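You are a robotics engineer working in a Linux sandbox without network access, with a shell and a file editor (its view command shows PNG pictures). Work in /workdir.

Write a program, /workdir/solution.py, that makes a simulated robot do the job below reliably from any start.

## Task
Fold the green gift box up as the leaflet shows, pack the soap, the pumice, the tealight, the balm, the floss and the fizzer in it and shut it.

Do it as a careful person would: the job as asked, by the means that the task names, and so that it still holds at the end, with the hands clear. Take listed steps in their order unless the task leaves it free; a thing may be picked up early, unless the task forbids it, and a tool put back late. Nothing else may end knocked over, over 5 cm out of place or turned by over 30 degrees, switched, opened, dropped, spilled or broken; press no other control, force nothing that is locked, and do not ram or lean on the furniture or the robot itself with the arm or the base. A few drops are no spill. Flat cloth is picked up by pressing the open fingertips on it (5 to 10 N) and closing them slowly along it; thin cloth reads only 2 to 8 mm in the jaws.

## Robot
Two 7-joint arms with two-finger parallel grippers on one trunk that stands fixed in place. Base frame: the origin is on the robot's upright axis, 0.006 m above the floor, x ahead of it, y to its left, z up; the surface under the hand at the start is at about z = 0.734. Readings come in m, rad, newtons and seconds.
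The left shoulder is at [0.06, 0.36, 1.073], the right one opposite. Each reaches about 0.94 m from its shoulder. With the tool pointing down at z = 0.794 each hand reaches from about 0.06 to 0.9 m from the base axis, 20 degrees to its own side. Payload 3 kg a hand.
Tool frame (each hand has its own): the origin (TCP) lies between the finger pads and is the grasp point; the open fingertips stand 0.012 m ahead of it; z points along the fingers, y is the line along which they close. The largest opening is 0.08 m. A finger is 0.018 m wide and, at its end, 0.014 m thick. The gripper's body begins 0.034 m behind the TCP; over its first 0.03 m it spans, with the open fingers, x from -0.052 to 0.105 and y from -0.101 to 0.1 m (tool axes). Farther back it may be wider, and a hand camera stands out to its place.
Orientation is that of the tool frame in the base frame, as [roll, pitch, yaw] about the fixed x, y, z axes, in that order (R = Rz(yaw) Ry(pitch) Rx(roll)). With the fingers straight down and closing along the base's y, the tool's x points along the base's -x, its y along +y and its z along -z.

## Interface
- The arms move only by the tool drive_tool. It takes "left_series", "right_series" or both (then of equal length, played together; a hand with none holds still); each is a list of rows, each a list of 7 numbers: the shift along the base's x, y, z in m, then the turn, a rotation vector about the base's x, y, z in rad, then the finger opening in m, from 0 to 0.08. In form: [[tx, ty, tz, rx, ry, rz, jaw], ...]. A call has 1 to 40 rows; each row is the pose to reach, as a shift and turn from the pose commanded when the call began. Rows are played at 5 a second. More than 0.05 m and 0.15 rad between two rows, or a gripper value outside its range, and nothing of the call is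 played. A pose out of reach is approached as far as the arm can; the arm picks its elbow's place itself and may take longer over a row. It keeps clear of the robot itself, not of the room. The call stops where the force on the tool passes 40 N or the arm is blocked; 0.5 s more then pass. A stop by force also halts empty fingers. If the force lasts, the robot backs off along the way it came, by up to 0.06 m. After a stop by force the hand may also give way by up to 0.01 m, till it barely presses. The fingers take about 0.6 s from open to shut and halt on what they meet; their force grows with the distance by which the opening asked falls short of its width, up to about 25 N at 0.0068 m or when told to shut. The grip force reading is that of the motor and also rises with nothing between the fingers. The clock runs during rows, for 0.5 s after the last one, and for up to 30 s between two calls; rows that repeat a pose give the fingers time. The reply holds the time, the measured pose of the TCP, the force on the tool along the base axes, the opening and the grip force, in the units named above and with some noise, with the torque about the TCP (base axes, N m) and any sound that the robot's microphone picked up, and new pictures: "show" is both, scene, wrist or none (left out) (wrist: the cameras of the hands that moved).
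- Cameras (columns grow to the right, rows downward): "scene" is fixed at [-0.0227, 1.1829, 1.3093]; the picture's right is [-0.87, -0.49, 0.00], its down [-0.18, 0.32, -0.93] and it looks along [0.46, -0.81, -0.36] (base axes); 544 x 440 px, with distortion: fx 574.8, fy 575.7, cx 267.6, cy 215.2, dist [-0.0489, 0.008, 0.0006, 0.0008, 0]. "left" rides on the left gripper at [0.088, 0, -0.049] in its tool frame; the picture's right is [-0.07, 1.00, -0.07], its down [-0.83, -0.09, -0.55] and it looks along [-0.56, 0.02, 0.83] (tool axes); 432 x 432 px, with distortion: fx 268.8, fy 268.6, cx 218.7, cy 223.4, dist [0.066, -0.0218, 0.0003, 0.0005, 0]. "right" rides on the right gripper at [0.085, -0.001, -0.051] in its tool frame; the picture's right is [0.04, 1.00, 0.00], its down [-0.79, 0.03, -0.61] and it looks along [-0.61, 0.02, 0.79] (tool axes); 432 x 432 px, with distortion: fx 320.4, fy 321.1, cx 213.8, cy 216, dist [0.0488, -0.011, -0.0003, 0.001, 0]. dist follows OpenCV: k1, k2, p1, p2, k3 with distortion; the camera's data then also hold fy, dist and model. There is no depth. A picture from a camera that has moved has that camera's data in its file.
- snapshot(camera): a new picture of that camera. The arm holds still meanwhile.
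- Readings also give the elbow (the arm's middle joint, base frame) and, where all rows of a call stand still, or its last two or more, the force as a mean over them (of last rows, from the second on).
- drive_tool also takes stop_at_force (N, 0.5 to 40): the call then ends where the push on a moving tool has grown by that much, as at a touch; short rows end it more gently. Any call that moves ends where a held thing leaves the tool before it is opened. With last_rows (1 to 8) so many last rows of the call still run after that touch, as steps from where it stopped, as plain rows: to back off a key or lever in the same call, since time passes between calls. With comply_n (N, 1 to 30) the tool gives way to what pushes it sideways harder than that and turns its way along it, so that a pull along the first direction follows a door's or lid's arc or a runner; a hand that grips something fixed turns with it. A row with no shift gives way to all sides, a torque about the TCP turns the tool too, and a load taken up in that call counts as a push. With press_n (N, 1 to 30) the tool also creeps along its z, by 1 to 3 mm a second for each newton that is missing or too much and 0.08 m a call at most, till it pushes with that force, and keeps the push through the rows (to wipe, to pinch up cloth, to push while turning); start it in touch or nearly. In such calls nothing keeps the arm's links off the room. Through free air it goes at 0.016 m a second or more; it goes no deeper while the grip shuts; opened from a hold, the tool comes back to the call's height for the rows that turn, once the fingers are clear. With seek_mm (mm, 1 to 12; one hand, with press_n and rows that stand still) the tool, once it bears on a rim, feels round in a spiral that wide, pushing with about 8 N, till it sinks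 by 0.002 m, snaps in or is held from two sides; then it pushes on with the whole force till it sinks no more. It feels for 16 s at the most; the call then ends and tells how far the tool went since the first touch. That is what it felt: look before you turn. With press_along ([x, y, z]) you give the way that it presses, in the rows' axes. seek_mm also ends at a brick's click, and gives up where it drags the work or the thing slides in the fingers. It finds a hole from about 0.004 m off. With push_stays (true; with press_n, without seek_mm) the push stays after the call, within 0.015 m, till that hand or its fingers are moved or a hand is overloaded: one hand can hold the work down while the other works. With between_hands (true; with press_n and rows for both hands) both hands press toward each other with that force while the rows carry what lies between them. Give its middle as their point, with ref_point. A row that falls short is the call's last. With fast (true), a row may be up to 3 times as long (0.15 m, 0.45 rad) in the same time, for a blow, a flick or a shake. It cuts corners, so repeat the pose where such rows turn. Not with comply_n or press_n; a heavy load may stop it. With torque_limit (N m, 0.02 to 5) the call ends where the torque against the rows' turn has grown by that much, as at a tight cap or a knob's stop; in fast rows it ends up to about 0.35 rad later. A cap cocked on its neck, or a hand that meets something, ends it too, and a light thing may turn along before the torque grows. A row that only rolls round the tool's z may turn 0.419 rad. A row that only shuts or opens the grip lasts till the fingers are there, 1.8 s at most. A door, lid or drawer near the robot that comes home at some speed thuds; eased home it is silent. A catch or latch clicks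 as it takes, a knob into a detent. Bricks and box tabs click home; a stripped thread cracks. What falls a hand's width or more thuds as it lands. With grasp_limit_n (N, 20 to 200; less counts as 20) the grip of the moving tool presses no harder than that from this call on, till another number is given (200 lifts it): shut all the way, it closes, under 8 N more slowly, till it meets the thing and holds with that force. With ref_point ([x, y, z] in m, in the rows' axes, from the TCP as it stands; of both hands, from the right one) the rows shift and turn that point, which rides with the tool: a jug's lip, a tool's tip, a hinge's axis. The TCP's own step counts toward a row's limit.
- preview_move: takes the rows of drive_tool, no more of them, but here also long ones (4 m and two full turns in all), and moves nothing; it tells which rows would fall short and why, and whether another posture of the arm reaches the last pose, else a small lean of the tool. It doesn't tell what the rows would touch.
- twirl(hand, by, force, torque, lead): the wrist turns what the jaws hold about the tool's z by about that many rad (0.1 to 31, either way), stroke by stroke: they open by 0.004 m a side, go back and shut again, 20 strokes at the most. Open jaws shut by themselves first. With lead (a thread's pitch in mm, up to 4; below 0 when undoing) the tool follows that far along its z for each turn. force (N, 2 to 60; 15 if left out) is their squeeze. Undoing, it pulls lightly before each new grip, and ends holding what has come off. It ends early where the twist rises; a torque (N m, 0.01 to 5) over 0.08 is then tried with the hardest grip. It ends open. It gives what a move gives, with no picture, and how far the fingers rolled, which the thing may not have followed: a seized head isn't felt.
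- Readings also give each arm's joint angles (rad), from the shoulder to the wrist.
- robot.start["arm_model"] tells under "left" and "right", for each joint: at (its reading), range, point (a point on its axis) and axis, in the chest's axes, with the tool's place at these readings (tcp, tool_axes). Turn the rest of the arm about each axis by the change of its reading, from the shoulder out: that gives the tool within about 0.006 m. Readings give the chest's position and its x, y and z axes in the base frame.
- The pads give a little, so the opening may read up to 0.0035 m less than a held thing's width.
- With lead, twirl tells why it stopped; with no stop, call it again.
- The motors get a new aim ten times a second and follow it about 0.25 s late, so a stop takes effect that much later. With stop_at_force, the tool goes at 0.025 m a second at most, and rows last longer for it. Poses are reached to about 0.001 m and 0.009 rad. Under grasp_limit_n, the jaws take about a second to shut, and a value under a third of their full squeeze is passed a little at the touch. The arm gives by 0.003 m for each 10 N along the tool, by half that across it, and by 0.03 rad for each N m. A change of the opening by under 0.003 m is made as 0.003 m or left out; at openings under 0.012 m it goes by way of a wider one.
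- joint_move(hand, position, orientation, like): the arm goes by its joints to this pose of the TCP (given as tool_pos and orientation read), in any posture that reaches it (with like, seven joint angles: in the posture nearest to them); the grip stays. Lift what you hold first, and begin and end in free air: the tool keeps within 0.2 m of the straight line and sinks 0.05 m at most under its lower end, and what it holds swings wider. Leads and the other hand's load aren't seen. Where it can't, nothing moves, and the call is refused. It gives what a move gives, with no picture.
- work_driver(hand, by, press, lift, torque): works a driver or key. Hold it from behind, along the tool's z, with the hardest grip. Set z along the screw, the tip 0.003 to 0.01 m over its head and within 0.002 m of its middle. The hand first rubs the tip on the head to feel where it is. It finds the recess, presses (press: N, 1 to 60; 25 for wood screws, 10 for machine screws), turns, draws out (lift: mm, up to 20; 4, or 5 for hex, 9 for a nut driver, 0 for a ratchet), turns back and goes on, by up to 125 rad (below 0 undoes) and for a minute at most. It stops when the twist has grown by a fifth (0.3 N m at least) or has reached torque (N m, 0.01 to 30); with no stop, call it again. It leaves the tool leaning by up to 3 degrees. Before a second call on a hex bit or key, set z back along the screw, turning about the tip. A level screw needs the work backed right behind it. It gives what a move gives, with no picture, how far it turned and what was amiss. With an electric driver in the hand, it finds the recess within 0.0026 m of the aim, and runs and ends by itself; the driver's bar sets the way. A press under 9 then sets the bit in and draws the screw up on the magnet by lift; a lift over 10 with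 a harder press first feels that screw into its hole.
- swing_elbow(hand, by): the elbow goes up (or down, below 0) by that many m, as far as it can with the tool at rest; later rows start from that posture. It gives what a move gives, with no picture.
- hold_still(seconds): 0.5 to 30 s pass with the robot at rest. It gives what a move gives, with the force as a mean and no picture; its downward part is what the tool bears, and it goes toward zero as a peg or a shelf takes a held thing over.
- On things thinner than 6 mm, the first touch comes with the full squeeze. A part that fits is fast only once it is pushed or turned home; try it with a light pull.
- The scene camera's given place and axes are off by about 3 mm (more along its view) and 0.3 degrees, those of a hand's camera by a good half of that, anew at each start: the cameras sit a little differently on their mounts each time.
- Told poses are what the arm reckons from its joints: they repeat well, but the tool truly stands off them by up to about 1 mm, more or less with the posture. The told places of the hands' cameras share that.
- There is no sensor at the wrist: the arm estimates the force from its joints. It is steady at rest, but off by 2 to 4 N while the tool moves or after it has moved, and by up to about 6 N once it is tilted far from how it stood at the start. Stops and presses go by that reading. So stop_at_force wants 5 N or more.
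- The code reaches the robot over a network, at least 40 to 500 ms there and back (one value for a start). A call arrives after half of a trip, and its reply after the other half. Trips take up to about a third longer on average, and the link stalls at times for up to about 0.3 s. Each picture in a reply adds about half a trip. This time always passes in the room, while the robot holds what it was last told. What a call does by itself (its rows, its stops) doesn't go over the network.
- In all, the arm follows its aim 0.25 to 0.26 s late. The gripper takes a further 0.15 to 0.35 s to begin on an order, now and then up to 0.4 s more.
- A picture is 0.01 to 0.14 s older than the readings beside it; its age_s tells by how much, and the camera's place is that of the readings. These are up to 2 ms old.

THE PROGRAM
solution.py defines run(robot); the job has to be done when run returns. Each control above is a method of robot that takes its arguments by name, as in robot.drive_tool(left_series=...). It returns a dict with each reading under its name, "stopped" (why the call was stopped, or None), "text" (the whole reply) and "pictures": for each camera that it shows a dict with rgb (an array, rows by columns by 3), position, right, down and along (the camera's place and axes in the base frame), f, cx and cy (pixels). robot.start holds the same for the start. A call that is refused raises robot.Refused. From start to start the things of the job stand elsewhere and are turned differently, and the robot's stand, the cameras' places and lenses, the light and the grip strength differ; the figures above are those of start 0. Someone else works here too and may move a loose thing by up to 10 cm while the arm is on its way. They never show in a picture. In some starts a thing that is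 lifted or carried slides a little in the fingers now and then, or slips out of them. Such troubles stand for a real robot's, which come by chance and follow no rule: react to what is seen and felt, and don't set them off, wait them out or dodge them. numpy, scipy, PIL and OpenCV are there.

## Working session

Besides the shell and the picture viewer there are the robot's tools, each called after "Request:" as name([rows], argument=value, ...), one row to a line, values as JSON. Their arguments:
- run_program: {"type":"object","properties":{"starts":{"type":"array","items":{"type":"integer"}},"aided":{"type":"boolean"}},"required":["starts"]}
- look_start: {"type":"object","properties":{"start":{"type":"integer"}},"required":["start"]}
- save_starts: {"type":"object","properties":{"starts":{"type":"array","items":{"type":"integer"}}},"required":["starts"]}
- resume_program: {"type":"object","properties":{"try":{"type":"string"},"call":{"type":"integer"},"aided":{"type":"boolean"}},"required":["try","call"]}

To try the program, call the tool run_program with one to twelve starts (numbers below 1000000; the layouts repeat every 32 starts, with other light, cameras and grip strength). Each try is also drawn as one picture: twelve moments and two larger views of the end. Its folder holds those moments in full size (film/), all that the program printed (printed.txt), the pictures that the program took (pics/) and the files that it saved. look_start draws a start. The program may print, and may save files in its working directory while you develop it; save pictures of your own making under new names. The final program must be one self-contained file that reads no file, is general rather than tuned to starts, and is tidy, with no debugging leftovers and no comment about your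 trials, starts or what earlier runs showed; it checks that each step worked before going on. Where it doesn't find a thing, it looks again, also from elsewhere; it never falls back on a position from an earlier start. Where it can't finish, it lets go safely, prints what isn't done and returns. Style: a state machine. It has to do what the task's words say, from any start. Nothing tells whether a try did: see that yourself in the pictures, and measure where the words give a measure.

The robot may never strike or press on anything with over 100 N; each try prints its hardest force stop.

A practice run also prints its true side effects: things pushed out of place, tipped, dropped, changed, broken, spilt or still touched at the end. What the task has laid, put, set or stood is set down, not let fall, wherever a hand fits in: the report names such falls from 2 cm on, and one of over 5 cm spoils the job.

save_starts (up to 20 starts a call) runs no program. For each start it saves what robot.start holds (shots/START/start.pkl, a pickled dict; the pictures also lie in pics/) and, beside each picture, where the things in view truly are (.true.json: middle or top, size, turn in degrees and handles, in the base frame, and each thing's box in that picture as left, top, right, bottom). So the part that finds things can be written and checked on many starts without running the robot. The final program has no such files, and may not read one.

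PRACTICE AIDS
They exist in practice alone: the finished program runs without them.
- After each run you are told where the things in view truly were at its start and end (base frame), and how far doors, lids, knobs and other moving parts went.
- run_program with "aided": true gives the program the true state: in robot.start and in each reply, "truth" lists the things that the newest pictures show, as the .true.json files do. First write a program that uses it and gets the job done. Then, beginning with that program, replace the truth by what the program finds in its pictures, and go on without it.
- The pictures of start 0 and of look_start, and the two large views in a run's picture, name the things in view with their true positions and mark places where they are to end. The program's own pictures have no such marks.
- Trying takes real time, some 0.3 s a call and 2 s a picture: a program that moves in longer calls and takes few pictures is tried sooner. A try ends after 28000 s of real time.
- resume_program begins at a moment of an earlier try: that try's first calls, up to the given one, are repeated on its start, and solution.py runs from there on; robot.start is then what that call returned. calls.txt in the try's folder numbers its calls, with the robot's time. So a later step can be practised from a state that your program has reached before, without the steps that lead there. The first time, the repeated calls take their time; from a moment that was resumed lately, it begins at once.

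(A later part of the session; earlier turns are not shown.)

Request:
run_program(starts=[1026,1043,1044,1045,1046,1049,1052,1053,1054,1055], aided=true)

```text
start 1026: the program ran to its end; ended at 808 s after 396 calls; force stops 0; side effects: none; picture: runs/095_start1026/film.png
truly, at the start (base frame, m): green gift box middle [0.565, -0.05, 0.744], turned -91.0 degrees; soap middle [0.594, -0.245, 0.751], turned -68.0 degrees; green gift box inside top [0.567, -0.05, 0.745], turned -91.0 degrees; pumice middle [0.498, -0.224, 0.752], turned -56.0 degrees; tealight middle [0.531, -0.448, 0.751], turned 33.0 degrees; balm middle [0.578, 0.2, 0.752], turned -120.0 degrees; floss middle [0.712, 0.224, 0.751], turned -158.0 degrees; fizzer middle [0.531, 0.302, 0.752], turned -125.0 degrees; green gift box left front ear middle [0.482, 0.062, 0.744], turned to 0.0 degrees (shut 90.0, open 0.0); green gift box left side middle [0.567, 0.061, 0.744], turned to 0.0 degrees (shut 90.0, open 0.0); green gift box left back ear middle [0.649, 0.059, 0.744], turned to 0.0 degrees (shut 90.0, open 0.0); green gift box front wall middle [0.482, -0.049, 0.744], turned to -0.0 degrees (shut 90.0, open 0.0); green gift box wall top middle [0.459, -0.048, 0.744], turned to -0.0 degrees (shut 90.0, open 0.0); green gift box inner wall middle [0.437, -0.048, 0.744], turned to 0.0 degrees (shut 90.0, open 0.0); green gift box left lid wing middle [0.73, 0.048, 0.744], turned to 0.0 degrees (shut 90.0, open 0.0); green gift box back wall middle [0.648, -0.051, 0.744], turned to -0.0 degrees (shut 90.0, open 0.0)
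truly, at the end (base frame, m): green gift box middle [0.509, 0.004, 0.744], turned -92.0 degrees; green gift box inside top [0.51, 0.004, 0.745], turned -92.0 degrees; green gift box left lid wing middle [0.517, 0.092, 0.769], turned to 87.6 degrees (shut 90.0, open 0.0); green gift box right lid wing middle [0.51, -0.083, 0.769], turned to 87.6 degrees (shut 90.0, open 0.0); green gift box left side middle [0.512, 0.095, 0.763], turned to 91.6 degrees (shut 90.0, open 0.0); green gift box right side middle [0.505, -0.086, 0.763], turned to 91.5 degrees (shut 90.0, open 0.0); green gift box lid middle [0.516, 0.004, 0.783], turned to 92.6 degrees (shut 90.0, open 0.0); green gift box back wall middle [0.574, 0.002, 0.763], turned to 86.5 degrees (shut 90.0, open 0.0); green gift box wall top middle [0.448, 0.007, 0.781], turned to 95.0 degrees (shut 90.0, open 0.0); green gift box lid flap middle [0.456, 0.007, 0.769], turned to 86.2 degrees (shut 90.0, open 0.0); green gift box inner wall middle [0.451, 0.007, 0.762], turned to 84.0 degrees (shut 90.0, open 0.0); green gift box front wall middle [0.444, 0.007, 0.763], turned to 89.2 degrees (shut 90.0, open 0.0); leaflet middle [0.973, -0.068, 0.875], turned -93.0 degrees
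truly, parts that move: green gift box left front ear turns from 90 (shut) to 0 (open) degrees: 0 at the start, -62.6 to 163.7 on the way, 89.5 at the end; green gift box left side turns from 90 (shut) to 0 (open) degrees: 0 at the start, 0 to 155.4 on the way, 91.6 at the end; green gift box left back ear turns from 90 (shut) to 0 (open) degrees: 0 at the start, -62.5 to 160.3 on the way, 89.3 at the end; green gift box front wall turns from 90 (shut) to 0 (open) degrees: -0 at the start, -0 to 91.6 on the way, 89.2 at the end; green gift box wall top turns from 90 (shut) to 0 (open) degrees: -0 at the start, -0 to 98.6 on the way, 95 at the end; green gift box inner wall turns from 90 (shut) to 0 (open) degrees: 0 at the start, 0 to 108.7 on the way, 84 at the end; green gift box left lid wing turns from 90 (shut) to 0 (open) degrees: 0 at the start, -0.2 to 104 on the way, 87.6 at the end; green gift box back wall turns from 90 (shut) to 0 (open) degrees: -0 at the start, -0.2 to 90.7 on the way, 86.5 at the end

start 1043: the program ran to its end; ended at 981 s after 421 calls; force stops 0; side effects: none; picture: runs/095_start1043/film.png
truly, at the start (base frame, m): green gift box middle [0.565, -0.031, 0.734], turned -100.0 degrees; soap middle [0.672, -0.333, 0.742], turned 102.0 degrees; green gift box inside top [0.567, -0.032, 0.736], turned -100.0 degrees; pumice middle [0.579, -0.227, 0.742], turned 72.0 degrees; tealight middle [0.66, 0.302, 0.741], turned -25.0 degrees; balm middle [0.728, 0.171, 0.741], turned -53.0 degrees; floss middle [0.481, -0.212, 0.741], turned 156.0 degrees; fizzer middle [0.659, 0.139, 0.743], turned 39.0 degrees; green gift box right back ear middle [0.627, -0.155, 0.734], turned to 0.0 degrees (shut 90.0,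 open 0.0); green gift box right side middle [0.545, -0.14, 0.734], turned to 0.0 degrees (shut 90.0, open 0.0); green gift box right lid wing middle [0.708, -0.16, 0.734], turned to 0.0 degrees (shut 90.0, open 0.0); green gift box left side middle [0.586, 0.077, 0.734], turned to 0.0 degrees (shut 90.0, open 0.0); green gift box left front ear middle [0.503, 0.092, 0.734], turned to 0.0 degrees (shut 90.0, open 0.0); green gift box right front ear middle [0.463, -0.125, 0.734], turned to 0.0 degrees (shut 90.0, open 0.0); green gift box left back ear middle [0.667, 0.062, 0.734], turned to 0.0 degrees (shut 90.0, open 0.0); green gift box back wall middle [0.647, -0.046, 0.734], turned to -0.0 degrees (shut 90.0, open 0.0)
truly, at the end (base frame, m): green gift box middle [0.539, 0.0, 0.734], turned -91.0 degrees; green gift box inside top [0.541, 0.0, 0.736], turned -91.0 degrees; green gift box right lid wing middle [0.542, -0.088, 0.759], turned to 87.5 degrees (shut 90.0, open 0.0); green gift box left lid wing middle [0.545, 0.087, 0.759], turned to 87.6 degrees (shut 90.0, open 0.0); green gift box right side middle [0.537, -0.091, 0.754], turned to 91.5 degrees (shut 90.0, open 0.0); green gift box left side middle [0.541, 0.091, 0.754], turned to 91.5 degrees (shut 90.0, open 0.0); green gift box lid middle [0.546, -0.001, 0.773], turned to 92.6 degrees (shut 90.0, open 0.0); green gift box back wall middle [0.604, -0.002, 0.754], turned to 86.5 degrees (shut 90.0, open 0.0); green gift box wall top middle [0.478, 0.001, 0.772], turned to 92.0 degrees (shut 90.0, open 0.0); green gift box lid flap middle [0.486, 0.001, 0.759], turned to 86.2 degrees (shut 90.0, open 0.0); green gift box inner wall middle [0.482, 0.001, 0.754], turned to 87.0 degrees (shut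 90.0, open 0.0); green gift box front wall middle [0.475, 0.001, 0.754], turned to 89.2 degrees (shut 90.0, open 0.0); leaflet middle [1.018, -0.06, 0.866], turned -102.0 degrees
truly, parts that move: green gift box right back ear turns from 90 (shut) to 0 (open) degrees: 0 at the start, -61.5 to 156.2 on the way, 89.3 at the end; green gift box right side turns from 90 (shut) to 0 (open) degrees: 0 at the start, 0 to 155.1 on the way, 91.5 at the end; green gift box right lid wing turns from 90 (shut) to 0 (open) degrees: 0 at the start, -0.2 to 103.8 on the way, 87.5 at the end; green gift box left side turns from 90 (shut) to 0 (open) degrees: 0 at the start, 0 to 156.2 on the way, 91.5 at the end; green gift box left front ear turns from 90 (shut) to 0 (open) degrees: 0 at the start, -65.2 to 158.3 on the way, 89.5 at the end; green gift box right front ear turns from 90 (shut) to 0 (open) degrees: 0 at the start, -61.6 to 160.5 on the way, 89.5 at the end; green gift box left back ear turns from 90 (shut) to 0 (open) degrees: 0 at the start, -65.1 to 152.4 on the way, 89.3 at the end; green gift box back wall turns from 90 (shut) to 0 (open) degrees: -0 at the start, -0 to 90.7 on the way, 86.5 at the end

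start 1044: the program ran to its end; ended at 801 s after 389 calls; force stops 0; side effects: none; picture: runs/095_start1044/film.png
truly, at the start (base frame, m): green gift box middle [0.527, -0.048, 0.746], turned -103.0 degrees; soap middle [0.483, -0.313, 0.753], turned 163.0 degrees; green gift box inside top [0.529, -0.049, 0.748], turned -103.0 degrees; pumice middle [0.649, -0.24, 0.754], turned 141.0 degrees; tealight middle [0.515, 0.183, 0.752], turned 81.0 degrees; balm middle [0.489, 0.355, 0.754], turned 45.0 degrees; floss middle [0.464, -0.232, 0.753], turned -71.0 degrees; fizzer middle [0.46, 0.12, 0.754], turned -156.0 degrees; green gift box right back ear middle [0.582, -0.175, 0.746], turned to 0.0 degrees (shut 90.0, open 0.0); green gift box right lid wing middle [0.663, -0.184, 0.746], turned to 0.0 degrees (shut 90.0, open 0.0); green gift box right side middle [0.502, -0.156, 0.746], turned to 0.0 degrees (shut 90.0, open 0.0); green gift box lid middle [0.684, -0.086, 0.746], turned to -0.0 degrees (shut 90.0, open 0.0); green gift box back wall middle [0.608, -0.068, 0.746], turned to -0.0 degrees (shut 90.0, open 0.0); green gift box lid flap middle [0.756, -0.103, 0.746], turned to 0.0 degrees (shut 90.0, open 0.0); green gift box right front ear middle [0.42, -0.136, 0.746], turned to 0.0 degrees (shut 90.0, open 0.0); green gift box left side middle [0.553, 0.059, 0.746], turned to 0.0 degrees (shut 90.0, open 0.0)
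truly, at the end (base frame, m): green gift box middle [0.518, 0.006, 0.746], turned -91.0 degrees; green gift box inside top [0.519, 0.006, 0.748], turned -91.0 degrees; green gift box left lid wing middle [0.523, 0.094, 0.771], turned to 87.3 degrees (shut 90.0, open 0.0); green gift box right lid wing middle [0.521, -0.082, 0.771], turned to 87.3 degrees (shut 90.0, open 0.0); green gift box left side middle [0.518, 0.097, 0.766], turned to 90.7 degrees (shut 90.0, open 0.0); green gift box right side middle [0.517, -0.085, 0.766], turned to 90.7 degrees (shut 90.0, open 0.0); green gift box lid middle [0.525, 0.006, 0.785], turned to 92.6 degrees (shut 90.0, open 0.0); green gift box back wall middle [0.583, 0.005, 0.766], turned to 86.5 degrees (shut 90.0, open 0.0); green gift box wall top middle [0.457, 0.007, 0.784], turned to 91.2 degrees (shut 90.0, open 0.0); green gift box lid flap middle [0.465, 0.007, 0.771], turned to 85.8 degrees (shut 90.0, open 0.0); green gift box inner wall middle [0.46, 0.007, 0.766], turned to 88.3 degrees (shut 90.0, open 0.0); green gift box front wall middle [0.453, 0.007, 0.766], turned to 89.2 degrees (shut 90.0, open 0.0); leaflet middle [0.989, 0.099, 0.878], turned -83.0 degrees
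truly, parts that move: green gift box right back ear turns from 90 (shut) to 0 (open) degrees: 0 at the start, -64.3 to 153.4 on the way, 89.3 at the end; green gift box right lid wing turns from 90 (shut) to 0 (open) degrees: 0 at the start, 0 to 103.8 on the way, 87.3 at the end; green gift box right side turns from 90 (shut) to 0 (open) degrees: 0 at the start, 0 to 156 on the way, 90.7 at the end; green gift box lid turns from 90 (shut) to 0 (open) degrees: -0 at the start, -0.3 to 92.6 on the way, 92.6 at the end; green gift box back wall turns from 90 (shut) to 0 (open) degrees: -0 at the start, -0.1 to 90.7 on the way, 86.5 at the end; green gift box lid flap turns from 90 (shut) to 0 (open) degrees: 0 at the start, -12 to 106.3 on the way, 85.8 at the end; green gift box right front ear turns from 90 (shut) to 0 (open) degrees: 0 at the start, -64.4 to 158.9 on the way, 89.5 at the end; green gift box left side turns from 90 (shut) to 0 (open) degrees: 0 at the start, 0 to 156 on the way, 90.7 at the end

start 1045: the program ran to its end; ended at 984 s after 440 calls; force stops 0; side effects: none; picture: runs/095_start1045/film.png
truly, at the start (base frame, m): green gift box middle [0.526, -0.164, 0.751], turned -81.0 degrees; soap middle [0.53, -0.385, 0.758], turned 132.0 degrees; green gift box inside top [0.528, -0.164, 0.752], turned -81.0 degrees; pumice middle [0.463, 0.245, 0.758], turned -70.0 degrees; tealight middle [0.496, -0.503, 0.757], turned 96.0 degrees; balm middle [0.429, 0.079, 0.759], turned -94.0 degrees; floss middle [0.457, -0.359, 0.758], turned -163.0 degrees; fizzer middle [0.507, 0.047, 0.759], turned -127.0 degrees; green gift box right front ear middle [0.461, -0.287, 0.751], turned to 0.0 degrees (shut 90.0,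 open 0.0); green gift box right side middle [0.544, -0.273, 0.751], turned to 0.0 degrees (shut 90.0, open 0.0); green gift box inner wall middle [0.4, -0.185, 0.751], turned to 0.0 degrees (shut 90.0, open 0.0); green gift box wall top middle [0.422, -0.181, 0.751], turned to -0.0 degrees (shut 90.0, open 0.0); green gift box front wall middle [0.444, -0.177, 0.751], turned to -0.0 degrees (shut 90.0, open 0.0); green gift box right back ear middle [0.626, -0.259, 0.751], turned to 0.0 degrees (shut 90.0, open 0.0); green gift box back wall middle [0.608, -0.15, 0.751], turned to -0.0 degrees (shut 90.0, open 0.0); green gift box left front ear middle [0.425, -0.069, 0.751], turned to 0.0 degrees (shut 90.0, open 0.0)
truly, at the end (base frame, m): green gift box middle [0.431, 0.013, 0.751], turned -88.0 degrees; green gift box inside top [0.433, 0.013, 0.752], turned -88.0 degrees; green gift box left lid wing middle [0.432, 0.101, 0.775], turned to 87.4 degrees (shut 90.0, open 0.0); green gift box right lid wing middle [0.439, -0.074, 0.775], turned to 87.4 degrees (shut 90.0, open 0.0); green gift box left side middle [0.427, 0.104, 0.77], turned to 91.1 degrees (shut 90.0, open 0.0); green gift box right side middle [0.435, -0.078, 0.77], turned to 91.1 degrees (shut 90.0, open 0.0); green gift box lid middle [0.438, 0.014, 0.789], turned to 92.8 degrees (shut 90.0, open 0.0); green gift box back wall middle [0.496, 0.016, 0.77], turned to 86.5 degrees (shut 90.0, open 0.0); green gift box wall top middle [0.37, 0.011, 0.789], turned to 92.0 degrees (shut 90.0, open 0.0); green gift box lid flap middle [0.378, 0.011, 0.775], turned to 84.5 degrees (shut 90.0, open 0.0); green gift box inner wall middle [0.374, 0.011, 0.77], turned to 88.7 degrees (shut 90.0,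 open 0.0); green gift box front wall middle [0.367, 0.011, 0.77], turned to 89.3 degrees (shut 90.0, open 0.0)
truly, parts that move: green gift box right front ear turns from 90 (shut) to 0 (open) degrees: 0 at the start, -66.4 to 156.8 on the way, 89.5 at the end; green gift box right side turns from 90 (shut) to 0 (open) degrees: 0 at the start, 0 to 156.6 on the way, 91.1 at the end; green gift box inner wall turns from 90 (shut) to 0 (open) degrees: 0 at the start, 0 to 109.9 on the way, 88.7 at the end; green gift box wall top turns from 90 (shut) to 0 (open) degrees: -0 at the start, -0 to 98.3 on the way, 92 at the end; green gift box front wall turns from 90 (shut) to 0 (open) degrees: -0 at the start, -0.1 to 91.5 on the way, 89.3 at the end; green gift box right back ear turns from 90 (shut) to 0 (open) degrees: 0 at the start, -66.3 to 155.3 on the way, 89.3 at the end; green gift box back wall turns from 90 (shut) to 0 (open) degrees: -0 at the start, -0.1 to 90.7 on the way, 86.5 at the end; green gift box left front ear turns from 90 (shut) to 0 (open) degrees: 0 at the start, -66 to 160.8 on the way, 89.5 at the end

start 1046: the program ran to its end; ended at 1040 s after 469 calls; force stops 0; side effects: none; picture: runs/095_start1046/film.png
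truly, at the start (base frame, m): green gift box middle [0.549, -0.158, 0.742], turned -105.0 degrees; soap middle [0.65, 0.037, 0.749], turned -81.0 degrees; green gift box inside top [0.551, -0.158, 0.744], turned -105.0 degrees; pumice middle [0.606, -0.469, 0.75], turned 55.0 degrees; tealight middle [0.703, 0.168, 0.749], turned -113.0 degrees; balm middle [0.551, -0.361, 0.749], turned -94.0 degrees; floss middle [0.468, -0.4, 0.75], turned -158.0 degrees; fizzer middle [0.58, 0.138, 0.751], turned 163.0 degrees; green gift box right front ear middle [0.439, -0.242, 0.742], turned to 0.0 degrees (shut 90.0, open 0.0); green gift box right side middle [0.52, -0.265, 0.742], turned to 0.0 degrees (shut 90.0, open 0.0); green gift box right back ear middle [0.599, -0.286, 0.742], turned to 0.0 degrees (shut 90.0, open 0.0); green gift box left side middle [0.578, -0.051, 0.742], turned to 0.0 degrees (shut 90.0, open 0.0); green gift box front wall middle [0.469, -0.136, 0.742], turned to -0.0 degrees (shut 90.0, open 0.0); green gift box wall top middle [0.447, -0.13, 0.742], turned to -0.0 degrees (shut 90.0, open 0.0); green gift box left back ear middle [0.658, -0.073, 0.742], turned to 0.0 degrees (shut 90.0, open 0.0); green gift box inner wall middle [0.426, -0.124, 0.742], turned to -0.0 degrees (shut 90.0, open 0.0)
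truly, at the end (base frame, m): green gift box middle [0.537, -0.002, 0.742], turned -94.0 degrees; green gift box inside top [0.539, -0.003, 0.744], turned -94.0 degrees; green gift box left lid wing middle [0.547, 0.085, 0.767], turned to 87.6 degrees (shut 90.0, open 0.0); green gift box right lid wing middle [0.536, -0.09, 0.767], turned to 87.4 degrees (shut 90.0, open 0.0); green gift box left side middle [0.543, 0.088, 0.761], turned to 91.6 degrees (shut 90.0, open 0.0); green gift box right side middle [0.532, -0.093, 0.761], turned to 91.2 degrees (shut 90.0, open 0.0); green gift box lid middle [0.544, -0.003, 0.781], turned to 92.7 degrees (shut 90.0, open 0.0); green gift box back wall middle [0.602, -0.006, 0.761], turned to 86.5 degrees (shut 90.0, open 0.0); green gift box wall top middle [0.476, 0.001, 0.78], turned to 93.3 degrees (shut 90.0, open 0.0); green gift box lid flap middle [0.485, 0.001, 0.767], turned to 86.2 degrees (shut 90.0, open 0.0); green gift box inner wall middle [0.48, 0.001, 0.761], turned to 85.6 degrees (shut 90.0, open 0.0); green gift box front wall middle [0.473, 0.002, 0.761], turned to 89.2 degrees (shut 90.0, open 0.0); leaflet middle [0.992, -0.009, 0.873], turned -74.0 degrees
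truly, parts that move: green gift box right front ear turns from 90 (shut) to 0 (open) degrees: 0 at the start, -63.5 to 160.3 on the way, 89.5 at the end; green gift box right side turns from 90 (shut) to 0 (open) degrees: 0 at the start, 0 to 155.7 on the way, 91.2 at the end; green gift box right back ear turns from 90 (shut) to 0 (open) degrees: 0 at the start, -63.5 to 152.4 on the way, 89.3 at the end; green gift box left side turns from 90 (shut) to 0 (open) degrees: 0 at the start, 0 to 155.6 on the way, 91.6 at the end; green gift box front wall turns from 90 (shut) to 0 (open) degrees: -0 at the start, -0.1 to 91.7 on the way, 89.2 at the end; green gift box wall top turns from 90 (shut) to 0 (open) degrees: -0 at the start, -0 to 98.5 on the way, 93.3 at the end; green gift box left back ear turns from 90 (shut) to 0 (open) degrees: 0 at the start, -63.1 to 163.2 on the way, 89.3 at the end; green gift box inner wall turns from 90 (shut) to 0 (open) degrees: -0 at the start, -0 to 109.9 on the way, 85.6 at the end

start 1049: the program ran to its end; ended at 831 s after 394 calls; force stops 0; side effects: none; picture: runs/095_start1049/film.png
truly, at the start (base frame, m): green gift box middle [0.617, -0.076, 0.737], turned -122.0 degrees; soap middle [0.578, 0.121, 0.745], turned -113.0 degrees; green gift box inside top [0.619, -0.077, 0.739], turned -122.0 degrees; pumice middle [0.521, -0.27, 0.745], turned 126.0 degrees; tealight middle [0.77, 0.047, 0.743], turned 141.0 degrees; balm middle [0.466, -0.203, 0.746], turned 137.0 degrees; floss middle [0.488, 0.242, 0.745], turned 104.0 degrees; fizzer middle [0.544, -0.453, 0.745], turned 106.0 degrees; green gift box left front ear middle [0.604, 0.062, 0.737], turned to 0.0 degrees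 (shut 90.0, open 0.0); green gift box left side middle [0.676, 0.018, 0.737], turned to 0.0 degrees (shut 90.0, open 0.0); green gift box inner wall middle [0.509, -0.008, 0.737], turned to 0.0 degrees (shut 90.0, open 0.0); green gift box right side middle [0.558, -0.17, 0.737], turned to 0.0 degrees (shut 90.0, open 0.0); green gift box wall top middle [0.528, -0.02, 0.737], turned to -0.0 degrees (shut 90.0, open 0.0); green gift box right front ear middle [0.487, -0.125, 0.737], turned to 0.0 degrees (shut 90.0, open 0.0); green gift box front wall middle [0.547, -0.032, 0.737], turned to -0.0 degrees (shut 90.0, open 0.0); green gift box right back ear middle [0.628, -0.213, 0.737], turned to 0.0 degrees (shut 90.0, open 0.0)
truly, at the end (base frame, m): green gift box inside top [0.53, 0.003, 0.739], turned -88.0 degrees; green gift box right lid wing middle [0.537, -0.085, 0.762], turned to 87.4 degrees (shut 90.0, open 0.0); green gift box left lid wing middle [0.53, 0.09, 0.762], turned to 87.4 degrees (shut 90.0, open 0.0); green gift box right side middle [0.532, -0.089, 0.757], turned to 90.9 degrees (shut 90.0, open 0.0); green gift box left side middle [0.525, 0.094, 0.757], turned to 91.0 degrees (shut 90.0, open 0.0); green gift box lid middle [0.536, 0.003, 0.776], turned to 92.8 degrees (shut 90.0, open 0.0); green gift box back wall middle [0.594, 0.005, 0.757], turned to 86.5 degrees (shut 90.0, open 0.0); green gift box wall top middle [0.468, 0.0, 0.775], turned to 93.6 degrees (shut 90.0, open 0.0); green gift box lid flap middle [0.476, 0.0, 0.762], turned to 86.0 degrees (shut 90.0, open 0.0); green gift box inner wall middle [0.471, 0.0, 0.756], turned to 85.5 degrees (shut 90.0, open 0.0); green gift box front wall middle [0.464, 0.0, 0.757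], turned to 89.2 degrees (shut 90.0, open 0.0)
truly, parts that move: green gift box left front ear turns from 90 (shut) to 0 (open) degrees: 0 at the start, -66.5 to 162.9 on the way, 89.5 at the end; green gift box left side turns from 90 (shut) to 0 (open) degrees: 0 at the start, 0 to 156.6 on the way, 91 at the end; green gift box inner wall turns from 90 (shut) to 0 (open) degrees: 0 at the start, 0 to 110 on the way, 85.5 at the end; green gift box right side turns from 90 (shut) to 0 (open) degrees: 0 at the start, 0 to 157.2 on the way, 90.9 at the end; green gift box wall top turns from 90 (shut) to 0 (open) degrees: -0 at the start, -0 to 98.4 on the way, 93.6 at the end; green gift box right front ear turns from 90 (shut) to 0 (open) degrees: 0 at the start, -68.3 to 159.2 on the way, 89.5 at the end; green gift box front wall turns from 90 (shut) to 0 (open) degrees: -0 at the start, -0.1 to 91.6 on the way, 89.2 at the end; green gift box right back ear turns from 90 (shut) to 0 (open) degrees: 0 at the start, -68.2 to 153 on the way, 89.3 at the end

start 1052: the program ran to its end; ended at 906 s after 383 calls; force stops 0; side effects: none; picture: runs/095_start1052/film.png
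truly, at the start (base frame, m): green gift box middle [0.592, -0.009, 0.747], turned -72.0 degrees; soap middle [0.621, -0.42, 0.754], turned 58.0 degrees; green gift box inside top [0.594, -0.008, 0.748], turned -72.0 degrees; pumice middle [0.582, -0.287, 0.756], turned -103.0 degrees; tealight middle [0.556, 0.182, 0.753], turned -78.0 degrees; balm middle [0.597, 0.236, 0.755], turned -128.0 degrees; floss middle [0.603, -0.219, 0.753], turned 15.0 degrees; fizzer middle [0.702, 0.328, 0.754], turned -84.0 degrees; green gift box left front ear middle [0.478, 0.07, 0.747], turned to -0.0 degrees (shut 90.0, open 0.0); green gift box left side middle [0.558, 0.096, 0.747], turned to 0.0 degrees (shut 90.0, open 0.0); green gift box left back ear middle [0.636, 0.122, 0.747], turned to 0.0 degrees (shut 90.0, open 0.0); green gift box front wall middle [0.513, -0.035, 0.747], turned to -0.0 degrees (shut 90.0, open 0.0); green gift box wall top middle [0.492, -0.042, 0.747], turned to -0.0 degrees (shut 90.0, open 0.0); green gift box inner wall middle [0.471, -0.048, 0.747], turned to -0.0 degrees (shut 90.0, open 0.0); green gift box left lid wing middle [0.716, 0.138, 0.747], turned to 0.0 degrees (shut 90.0, open 0.0); green gift box right front ear middle [0.546, -0.14, 0.747], turned to 0.0 degrees (shut 90.0, open 0.0)
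truly, at the end (base frame, m): green gift box middle [0.584, -0.003, 0.747], turned -93.0 degrees; green gift box inside top [0.585, -0.003, 0.748], turned -93.0 degrees; green gift box left lid wing middle [0.594, 0.084, 0.772], turned to 87.6 degrees (shut 90.0, open 0.0); green gift box right lid wing middle [0.583, -0.091, 0.772], turned to 87.5 degrees (shut 90.0, open 0.0); green gift box left side middle [0.589, 0.088, 0.766], turned to 91.7 degrees (shut 90.0, open 0.0); green gift box right side middle [0.578, -0.094, 0.766], turned to 91.3 degrees (shut 90.0, open 0.0); green gift box lid middle [0.591, -0.003, 0.786], turned to 92.6 degrees (shut 90.0, open 0.0); green gift box back wall middle [0.649, -0.007, 0.766], turned to 86.5 degrees (shut 90.0, open 0.0); green gift box wall top middle [0.523, 0.001, 0.785], turned to 92.0 degrees (shut 90.0, open 0.0); green gift box lid flap middle [0.531, 0.0, 0.772], turned to 86.3 degrees (shut 90.0, open 0.0); green gift box inner wall middle [0.527, 0.001, 0.766], turned to 86.9 degrees (shut 90.0, open 0.0); green gift box front wall middle [0.52, 0.001, 0.766], turned to 89.2 degrees (shut 90.0, open 0.0)
truly, parts that move: green gift box left front ear turns from 90 (shut) to 0 (open) degrees: -0 at the start, -61 to 163.7 on the way, 89.5 at the end; green gift box left side turns from 90 (shut) to 0 (open) degrees: 0 at the start, 0 to 154.9 on the way, 91.7 at the end; green gift box left back ear turns from 90 (shut) to 0 (open) degrees: 0 at the start, -61 to 158.3 on the way, 89.3 at the end; green gift box front wall turns from 90 (shut) to 0 (open) degrees: -0 at the start, -0 to 91.7 on the way, 89.2 at the end; green gift box wall top turns from 90 (shut) to 0 (open) degrees: -0 at the start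, -0 to 98.3 on the way, 92 at the end; green gift box inner wall turns from 90 (shut) to 0 (open) degrees: -0 at the start, -0 to 109.7 on the way, 86.9 at the end; green gift box left lid wing turns from 90 (shut) to 0 (open) degrees: 0 at the start, 0 to 105.5 on the way, 87.6 at the end; green gift box right front ear turns from 90 (shut) to 0 (open) degrees: 0 at the start, -61.4 to 160.7 on the way, 89.5 at the end

start 1053: the program ran to its end; ended at 1043 s after 467 calls; force stops 0; side effects: none; picture: runs/095_start1053/film.png
truly, at the start (base frame, m): green gift box middle [0.605, -0.091, 0.738], turned 114.0 degrees; soap middle [0.612, 0.267, 0.746], turned 111.0 degrees; green gift box inside top [0.603, -0.091, 0.739], turned 114.0 degrees; pumice middle [0.531, -0.42, 0.746], turned -69.0 degrees; tealight middle [0.518, 0.198, 0.744], turned 171.0 degrees; balm middle [0.683, -0.262, 0.745], turned 56.0 degrees; floss middle [0.505, 0.394, 0.745], turned 152.0 degrees; fizzer middle [0.54, -0.267, 0.746], turned -155.0 degrees; green gift box right front ear middle [0.638, 0.044, 0.738], turned to 0.0 degrees (shut 90.0, open 0.0); green gift box right side middle [0.56, 0.011, 0.738], turned to 0.0 degrees (shut 90.0, open 0.0); green gift box right back ear middle [0.485, -0.023, 0.738], turned to 0.0 degrees (shut 90.0, open 0.0); green gift box left lid wing middle [0.496, -0.249, 0.738], turned to 0.0 degrees (shut 90.0, open 0.0); green gift box left back ear middle [0.574, -0.225, 0.738], turned to 0.0 degrees (shut 90.0, open 0.0); green gift box lid middle [0.457, -0.155, 0.738], turned to 0.0 degrees (shut 90.0, open 0.0); green gift box back wall middle [0.529, -0.124, 0.738], turned to -0.0 degrees (shut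 90.0, open 0.0); green gift box lid flap middle [0.39, -0.185, 0.738], turned to 0.0 degrees (shut 90.0, open 0.0)
truly, at the end (base frame, m): green gift box middle [0.479, -0.016, 0.738], turned -96.0 degrees; green gift box inside top [0.481, -0.016, 0.739], turned -96.0 degrees; green gift box right lid wing middle [0.474, -0.104, 0.763], turned to 87.6 degrees (shut 90.0, open 0.0); green gift box left lid wing middle [0.493, 0.07, 0.763], turned to 87.5 degrees (shut 90.0, open 0.0); green gift box right side middle [0.469, -0.107, 0.757], turned to 91.5 degrees (shut 90.0, open 0.0); green gift box left side middle [0.489, 0.074, 0.757], turned to 91.5 degrees (shut 90.0, open 0.0); green gift box lid middle [0.486, -0.017, 0.776], turned to 92.7 degrees (shut 90.0, open 0.0); green gift box back wall middle [0.544, -0.023, 0.757], turned to 86.5 degrees (shut 90.0, open 0.0); green gift box wall top middle [0.418, -0.01, 0.776], turned to 91.7 degrees (shut 90.0, open 0.0); green gift box lid flap middle [0.427, -0.011, 0.763], turned to 86.2 degrees (shut 90.0, open 0.0); green gift box inner wall middle [0.422, -0.01, 0.757], turned to 87.3 degrees (shut 90.0, open 0.0); green gift box front wall middle [0.415, -0.009, 0.757], turned to 89.2 degrees (shut 90.0, open 0.0); leaflet middle [0.956, -0.003, 0.869], turned -92.0 degrees
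truly, parts that move: green gift box right front ear turns from 90 (shut) to 0 (open) degrees: 0 at the start, -63.2 to 160.1 on the way, 89.5 at the end; green gift box right side turns from 90 (shut) to 0 (open) degrees: 0 at the start, -0.1 to 155.6 on the way, 91.5 at the end; green gift box right back ear turns from 90 (shut) to 0 (open) degrees: 0 at the start, -63.1 to 153.7 on the way, 89.3 at the end; green gift box left lid wing turns from 90 (shut) to 0 (open) degrees: 0 at the start, 0 to 103.3 on the way, 87.5 at the end; green gift box left back ear turns from 90 (shut) to 0 (open) degrees: 0 at the start, -70.6 to 154.3 on the way, 89.3 at the end; green gift box lid turns from 90 (shut) to 0 (open) degrees: 0 at the start, -0.4 to 92.7 on the way, 92.7 at the end; green gift box back wall turns from 90 (shut) to 0 (open) degrees: -0 at the start, -0.1 to 90.7 on the way, 86.5 at the end; green gift box lid flap turns from 90 (shut) to 0 (open) degrees: 0 at the start, -11.6 to 107.4 on the way, 86.2 at the end

start 1054: the program ran to its end; ended at 893 s after 402 calls; force stops 0; side effects: none; picture: runs/095_start1054/film.png
truly, at the start (base frame, m): green gift box middle [0.666, 0.097, 0.745], turned -173.0 degrees; soap middle [0.71, 0.418, 0.753], turned 74.0 degrees; green gift box inside top [0.666, 0.095, 0.747], turned -173.0 degrees; pumice middle [0.636, 0.398, 0.754], turned 129.0 degrees; tealight middle [0.558, 0.283, 0.752], turned 169.0 degrees; balm middle [0.847, -0.201, 0.753], turned 175.0 degrees; floss middle [0.592, -0.197, 0.753], turned 11.0 degrees; fizzer middle [0.847, 0.031, 0.752], turned 46.0 degrees; green gift box lid flap middle [0.694, -0.137, 0.745], turned to 0.0 degrees (shut 90.0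, open 0.0); green gift box right lid wing middle [0.585, -0.078, 0.745], turned to 0.0 degrees (shut 90.0, open 0.0); green gift box lid middle [0.685, -0.064, 0.745], turned to -0.0 degrees (shut 90.0, open 0.0); green gift box inner wall middle [0.651, 0.223, 0.745], turned to 0.0 degrees (shut 90.0, open 0.0); green gift box wall top middle [0.654, 0.202, 0.745], turned to -0.0 degrees (shut 90.0, open 0.0); green gift box right back ear middle [0.566, 0.002, 0.745], turned to 0.0 degrees (shut 90.0, open 0.0); green gift box right front ear middle [0.547, 0.167, 0.745], turned to 0.0 degrees (shut 90.0, open 0.0); green gift box left lid wing middle [0.786, -0.054, 0.745], turned to 0.0 degrees (shut 90.0, open 0.0)
truly, at the end (base frame, m): green gift box inside top [0.582, 0.012, 0.747], turned -82.0 degrees; green gift box right lid wing middle [0.597, -0.074, 0.77], turned to 87.3 degrees (shut 90.0, open 0.0); green gift box left lid wing middle [0.573, 0.099, 0.77], turned to 87.3 degrees (shut 90.0, open 0.0); green gift box right side middle [0.593, -0.079, 0.764], turned to 90.8 degrees (shut 90.0, open 0.0); green gift box left side middle [0.568, 0.102, 0.764], turned to 90.6 degrees (shut 90.0, open 0.0); green gift box lid middle [0.588, 0.013, 0.784], turned to 92.4 degrees (shut 90.0, open 0.0); green gift box back wall middle [0.645, 0.021, 0.764], turned to 86.5 degrees (shut 90.0, open 0.0); green gift box wall top middle [0.52, 0.003, 0.783], turned to 94.5 degrees (shut 90.0, open 0.0); green gift box lid flap middle [0.528, 0.004, 0.771], turned to 86.4 degrees (shut 90.0, open 0.0); green gift box inner wall middle [0.524, 0.004, 0.764], turned to 84.4 degrees (shut 90.0, open 0.0); green gift box front wall middle [0.517, 0.003, 0.764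], turned to 89.2 degrees (shut 90.0, open 0.0)
truly, parts that move: green gift box lid flap turns from 90 (shut) to 0 (open) degrees: 0 at the start, -10.3 to 104.8 on the way, 86.4 at the end; green gift box right lid wing turns from 90 (shut) to 0 (open) degrees: 0 at the start, -0.1 to 109.6 on the way, 87.3 at the end; green gift box lid turns from 90 (shut) to 0 (open) degrees: -0 at the start, -0.4 to 92.4 on the way, 92.4 at the end; green gift box inner wall turns from 90 (shut) to 0 (open) degrees: 0 at the start, 0 to 98.4 on the way, 84.4 at the end; green gift box wall top turns from 90 (shut) to 0 (open) degrees: -0 at the start, -0 to 98.1 on the way, 94.5 at the end; green gift box right back ear turns from 90 (shut) to 0 (open) degrees: 0 at the start, -60.8 to 156.6 on the way, 89.3 at the end; green gift box right front ear turns from 90 (shut) to 0 (open) degrees: 0 at the start, -60.8 to 158.1 on the way, 89.5 at the end; green gift box left lid wing turns from 90 (shut) to 0 (open) degrees: 0 at the start, -0.2 to 102.9 on the way, 87.3 at the end

start 1055: the program ran to its end; ended at 942 s after 445 calls; force stops 0; side effects: none; picture: runs/095_start1055/film.png
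truly, at the start (base frame, m): green gift box middle [0.546, -0.111, 0.742], turned -74.0 degrees; soap middle [0.666, -0.352, 0.749], turned -5.0 degrees; green gift box inside top [0.548, -0.11, 0.743], turned -74.0 degrees; pumice middle [0.515, 0.138, 0.75], turned 49.0 degrees; tealight middle [0.645, -0.298, 0.748], turned -118.0 degrees; balm middle [0.436, -0.318, 0.75], turned -38.0 degrees; floss middle [0.469, 0.27, 0.748], turned 88.0 degrees; fizzer middle [0.386, 0.123, 0.75], turned 46.0 degrees; green gift box right front ear middle [0.496, -0.24, 0.742], turned to 0.0 degrees (shut 90.0, open 0.0); green gift box left back ear middle [0.595, 0.018, 0.742], turned to 0.0 degrees (shut 90.0, open 0.0); green gift box left side middle [0.516, -0.005, 0.742], turned to 0.0 degrees (shut 90.0, open 0.0); green gift box right side middle [0.577, -0.217, 0.742], turned to 0.0 degrees (shut 90.0, open 0.0); green gift box inner wall middle [0.424, -0.146, 0.742], turned to 0.0 degrees (shut 90.0, open 0.0); green gift box wall top middle [0.445, -0.14, 0.742], turned to -0.0 degrees (shut 90.0, open 0.0); green gift box left front ear middle [0.435, -0.028, 0.742], turned to 0.0 degrees (shut 90.0, open 0.0); green gift box front wall middle [0.466, -0.134, 0.742], turned to -0.0 degrees (shut 90.0, open 0.0)
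truly, at the end (base frame, m): green gift box middle [0.456, 0.01, 0.742], turned -89.0 degrees; green gift box inside top [0.457, 0.01, 0.743], turned -89.0 degrees; green gift box left lid wing middle [0.458, 0.098, 0.766], turned to 87.6 degrees (shut 90.0, open 0.0); green gift box right lid wing middle [0.462, -0.077, 0.766], turned to 87.4 degrees (shut 90.0, open 0.0); green gift box left side middle [0.454, 0.101, 0.761], turned to 91.7 degrees (shut 90.0, open 0.0); green gift box right side middle [0.458, -0.081, 0.761], turned to 91.2 degrees (shut 90.0, open 0.0); green gift box lid middle [0.463, 0.01, 0.78], turned to 93.1 degrees (shut 90.0, open 0.0); green gift box back wall middle [0.521, 0.012, 0.761], turned to 86.6 degrees (shut 90.0, open 0.0); green gift box wall top middle [0.395, 0.009, 0.78], turned to 92.6 degrees (shut 90.0, open 0.0); green gift box lid flap middle [0.403, 0.009, 0.765], turned to 85.9 degrees (shut 90.0, open 0.0); green gift box inner wall middle [0.398, 0.009, 0.761], turned to 86.4 degrees (shut 90.0, open 0.0); green gift box front wall middle [0.391, 0.009, 0.761], turned to 89.2 degrees (shut 90.0, open 0.0); leaflet middle [0.885, 0.075, 0.873], turned -72.0 degrees
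truly, parts that move: green gift box right front ear turns from 90 (shut) to 0 (open) degrees: 0 at the start, -59.9 to 161.7 on the way, 89.5 at the end; green gift box left back ear turns from 90 (shut) to 0 (open) degrees: 0 at the start, -67.3 to 159.9 on the way, 89.3 at the end; green gift box left side turns from 90 (shut) to 0 (open) degrees: 0 at the start, 0 to 156.9 on the way, 91.7 at the end; green gift box right side turns from 90 (shut) to 0 (open) degrees: 0 at the start, 0 to 154.6 on the way, 91.2 at the end; green gift box inner wall turns from 90 (shut) to 0 (open) degrees: 0 at the start, 0 to 109.5 on the way, 86.4 at the end; green gift box wall top turns from 90 (shut) to 0 (open) degrees: -0 at the start, -0 to 98.4 on the way, 92.6 at the end; green gift box left front ear turns from 90 (shut) to 0 (open) degrees: 0 at the start, -67.4 to 162.6 on the way, 89.5 at the end; green gift box front wall turns from 90 (shut) to 0 (open) degrees: -0 at the start, -0.1 to 91.6 on the way, 89.2 at the end
```

```bash
cd /workdir/dev; python corners2.py 095; python placed.py 095; cd ..; for d in runs/095_*; do echo == $d; cat $d/printed.txt | head -20; done
```

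```text
soap front [5.2 5.5 6.7] side [60.8 61.3 63.1] seen-true [0.4 0.8] [0.4 0.8] [1.  1.8]
pumice front [17.2 19.  19.8] side [3.5 4.7 6.6] seen-true [0.1 0.9] [0.6 0.8] [1.  1.8]
tealight front [67.1 67.5 68.6] side [16.2 18.  19.4] seen-true [-0.2 -0.8] [0.6 0.7] [0.6 0.4]
balm front [61.7 62.7 64.6] side [23.6 24.1 24.4] seen-true [-0.5  2.9] [1.1 2.4] [1.  6.4]
floss front [2.1 2.9 6.3] side [3.1 3.5 7. ] seen-true [ 1.  -0.5] [0.7 0.8] [2.2 0.9]
fizzer front [63.6 64.9 66.7] side [58.8 59.1 60.8] seen-true [-0.1 -0.8] [0.5 0.9] [0.9 1.2]
[[ 2.1  3.6  3.   2.9]
 [ 3.   4.7  4.8  3. ]
 [ 4.9  3.1  6.   3.9]
 [ 5.9  6.8  7.7  6.9]
 [ 6.   9.3  6.5  7.1]
 [ 6.6  6.8  7.4  6.3]
 [ 6.9  7.3  6.8  6.7]
 [ 8.1  9.2 10.3  9. ]]
('soap', 1) 6 set [-0.6 -0.5] sd [0.8 1.2] max [1.8 2.8] | later [-0.6 -0.9] sd [0.5 0.7] max [1.  2.1] room [3.7 4.7]
('soap', -1) 4 set [-1.  -0.8] sd [0.9 0.7] max [2.4 1.5] | later [ 0.6 -1.1] sd [0.5 1. ] max [1.4 2.1] room [4.2 4.5]
('pumice', 1) 7 set [ 0.  -0.1] sd [1.  0.6] max [1.7 1.1] | later [-0.5 -2.1] sd [0.9 1. ] max [1.9 4. ] room [4.1 4.2]
('pumice', -1) 3 set [ 0.  -0.8] sd [1.2 1.3] max [1.7 2.2] | later [-0.1 -3. ] sd [1.  0.2] max [1.3 3.2] room [4.2 4.3]
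('tealight', 1) 3 set [-1.  -0.8] sd [0.6 0.5] max [1.7 1.5] | later [ 0.2 -0.8] sd [0.7 0.4] max [1.  1.2] room [3.9 4.1]
('tealight', -1) 7 set [-1.1 -0.5] sd [0.9 1.7] max [3.  3.5] | later [ 0.5 -1.6] sd [1.  1.3] max [1.7 4. ] room [3.8 4. ]
('balm', -1) 5 set [-0.2 -0.8] sd [0.6 0.6] max [1.2 1.7] | later [-1.2 -1.1] sd [0.8 0.6] max [2.6 1.7] room [3.8 4.2]
('balm', 1) 5 set [-0.4 -0.4] sd [0.6 0.6] max [0.9 1.5] | later [ 0.1 -1.3] sd [0.5 0.9] max [0.9 2. ] room [3.5 3.8]
('floss', -1) 4 set [ 0.6 -1.4] sd [0.6 1.1] max [1.7 3.2] | later [-0.5 -0.5] sd [1.  0.9] max [2.  1.1] room [2.7 3.8]
('floss', 1) 6 set [ 0.4 -0.8] sd [1.5 0.8] max [3.3 1.4] | later [ 0.2 -0.9] sd [0.8 0.4] max [1.4 1.1] room [1.5 3.4]
('fizzer', -1) 8 set [-0.8 -1. ] sd [0.7 0.5] max [2.2 2.2] | later [-0.2 -1. ] sd [0.7 0.7] max [1.  1.9] room [1.5 3. ]
('fizzer', 1) 2 set [-0.7 -0.2] sd [0.  0.1] max [0.7 0.3] | later [ 0.5 -0.9] sd [0.5 1.1] max [1. 2.] room [3.9 4.2]
== runs/095_start1026
== runs/095_start1043
== runs/095_start1044
== runs/095_start1045
== runs/095_start1046
== runs/095_start1049
== runs/095_start1052
== runs/095_start1053
== runs/095_start1054
== runs/095_start1055
```

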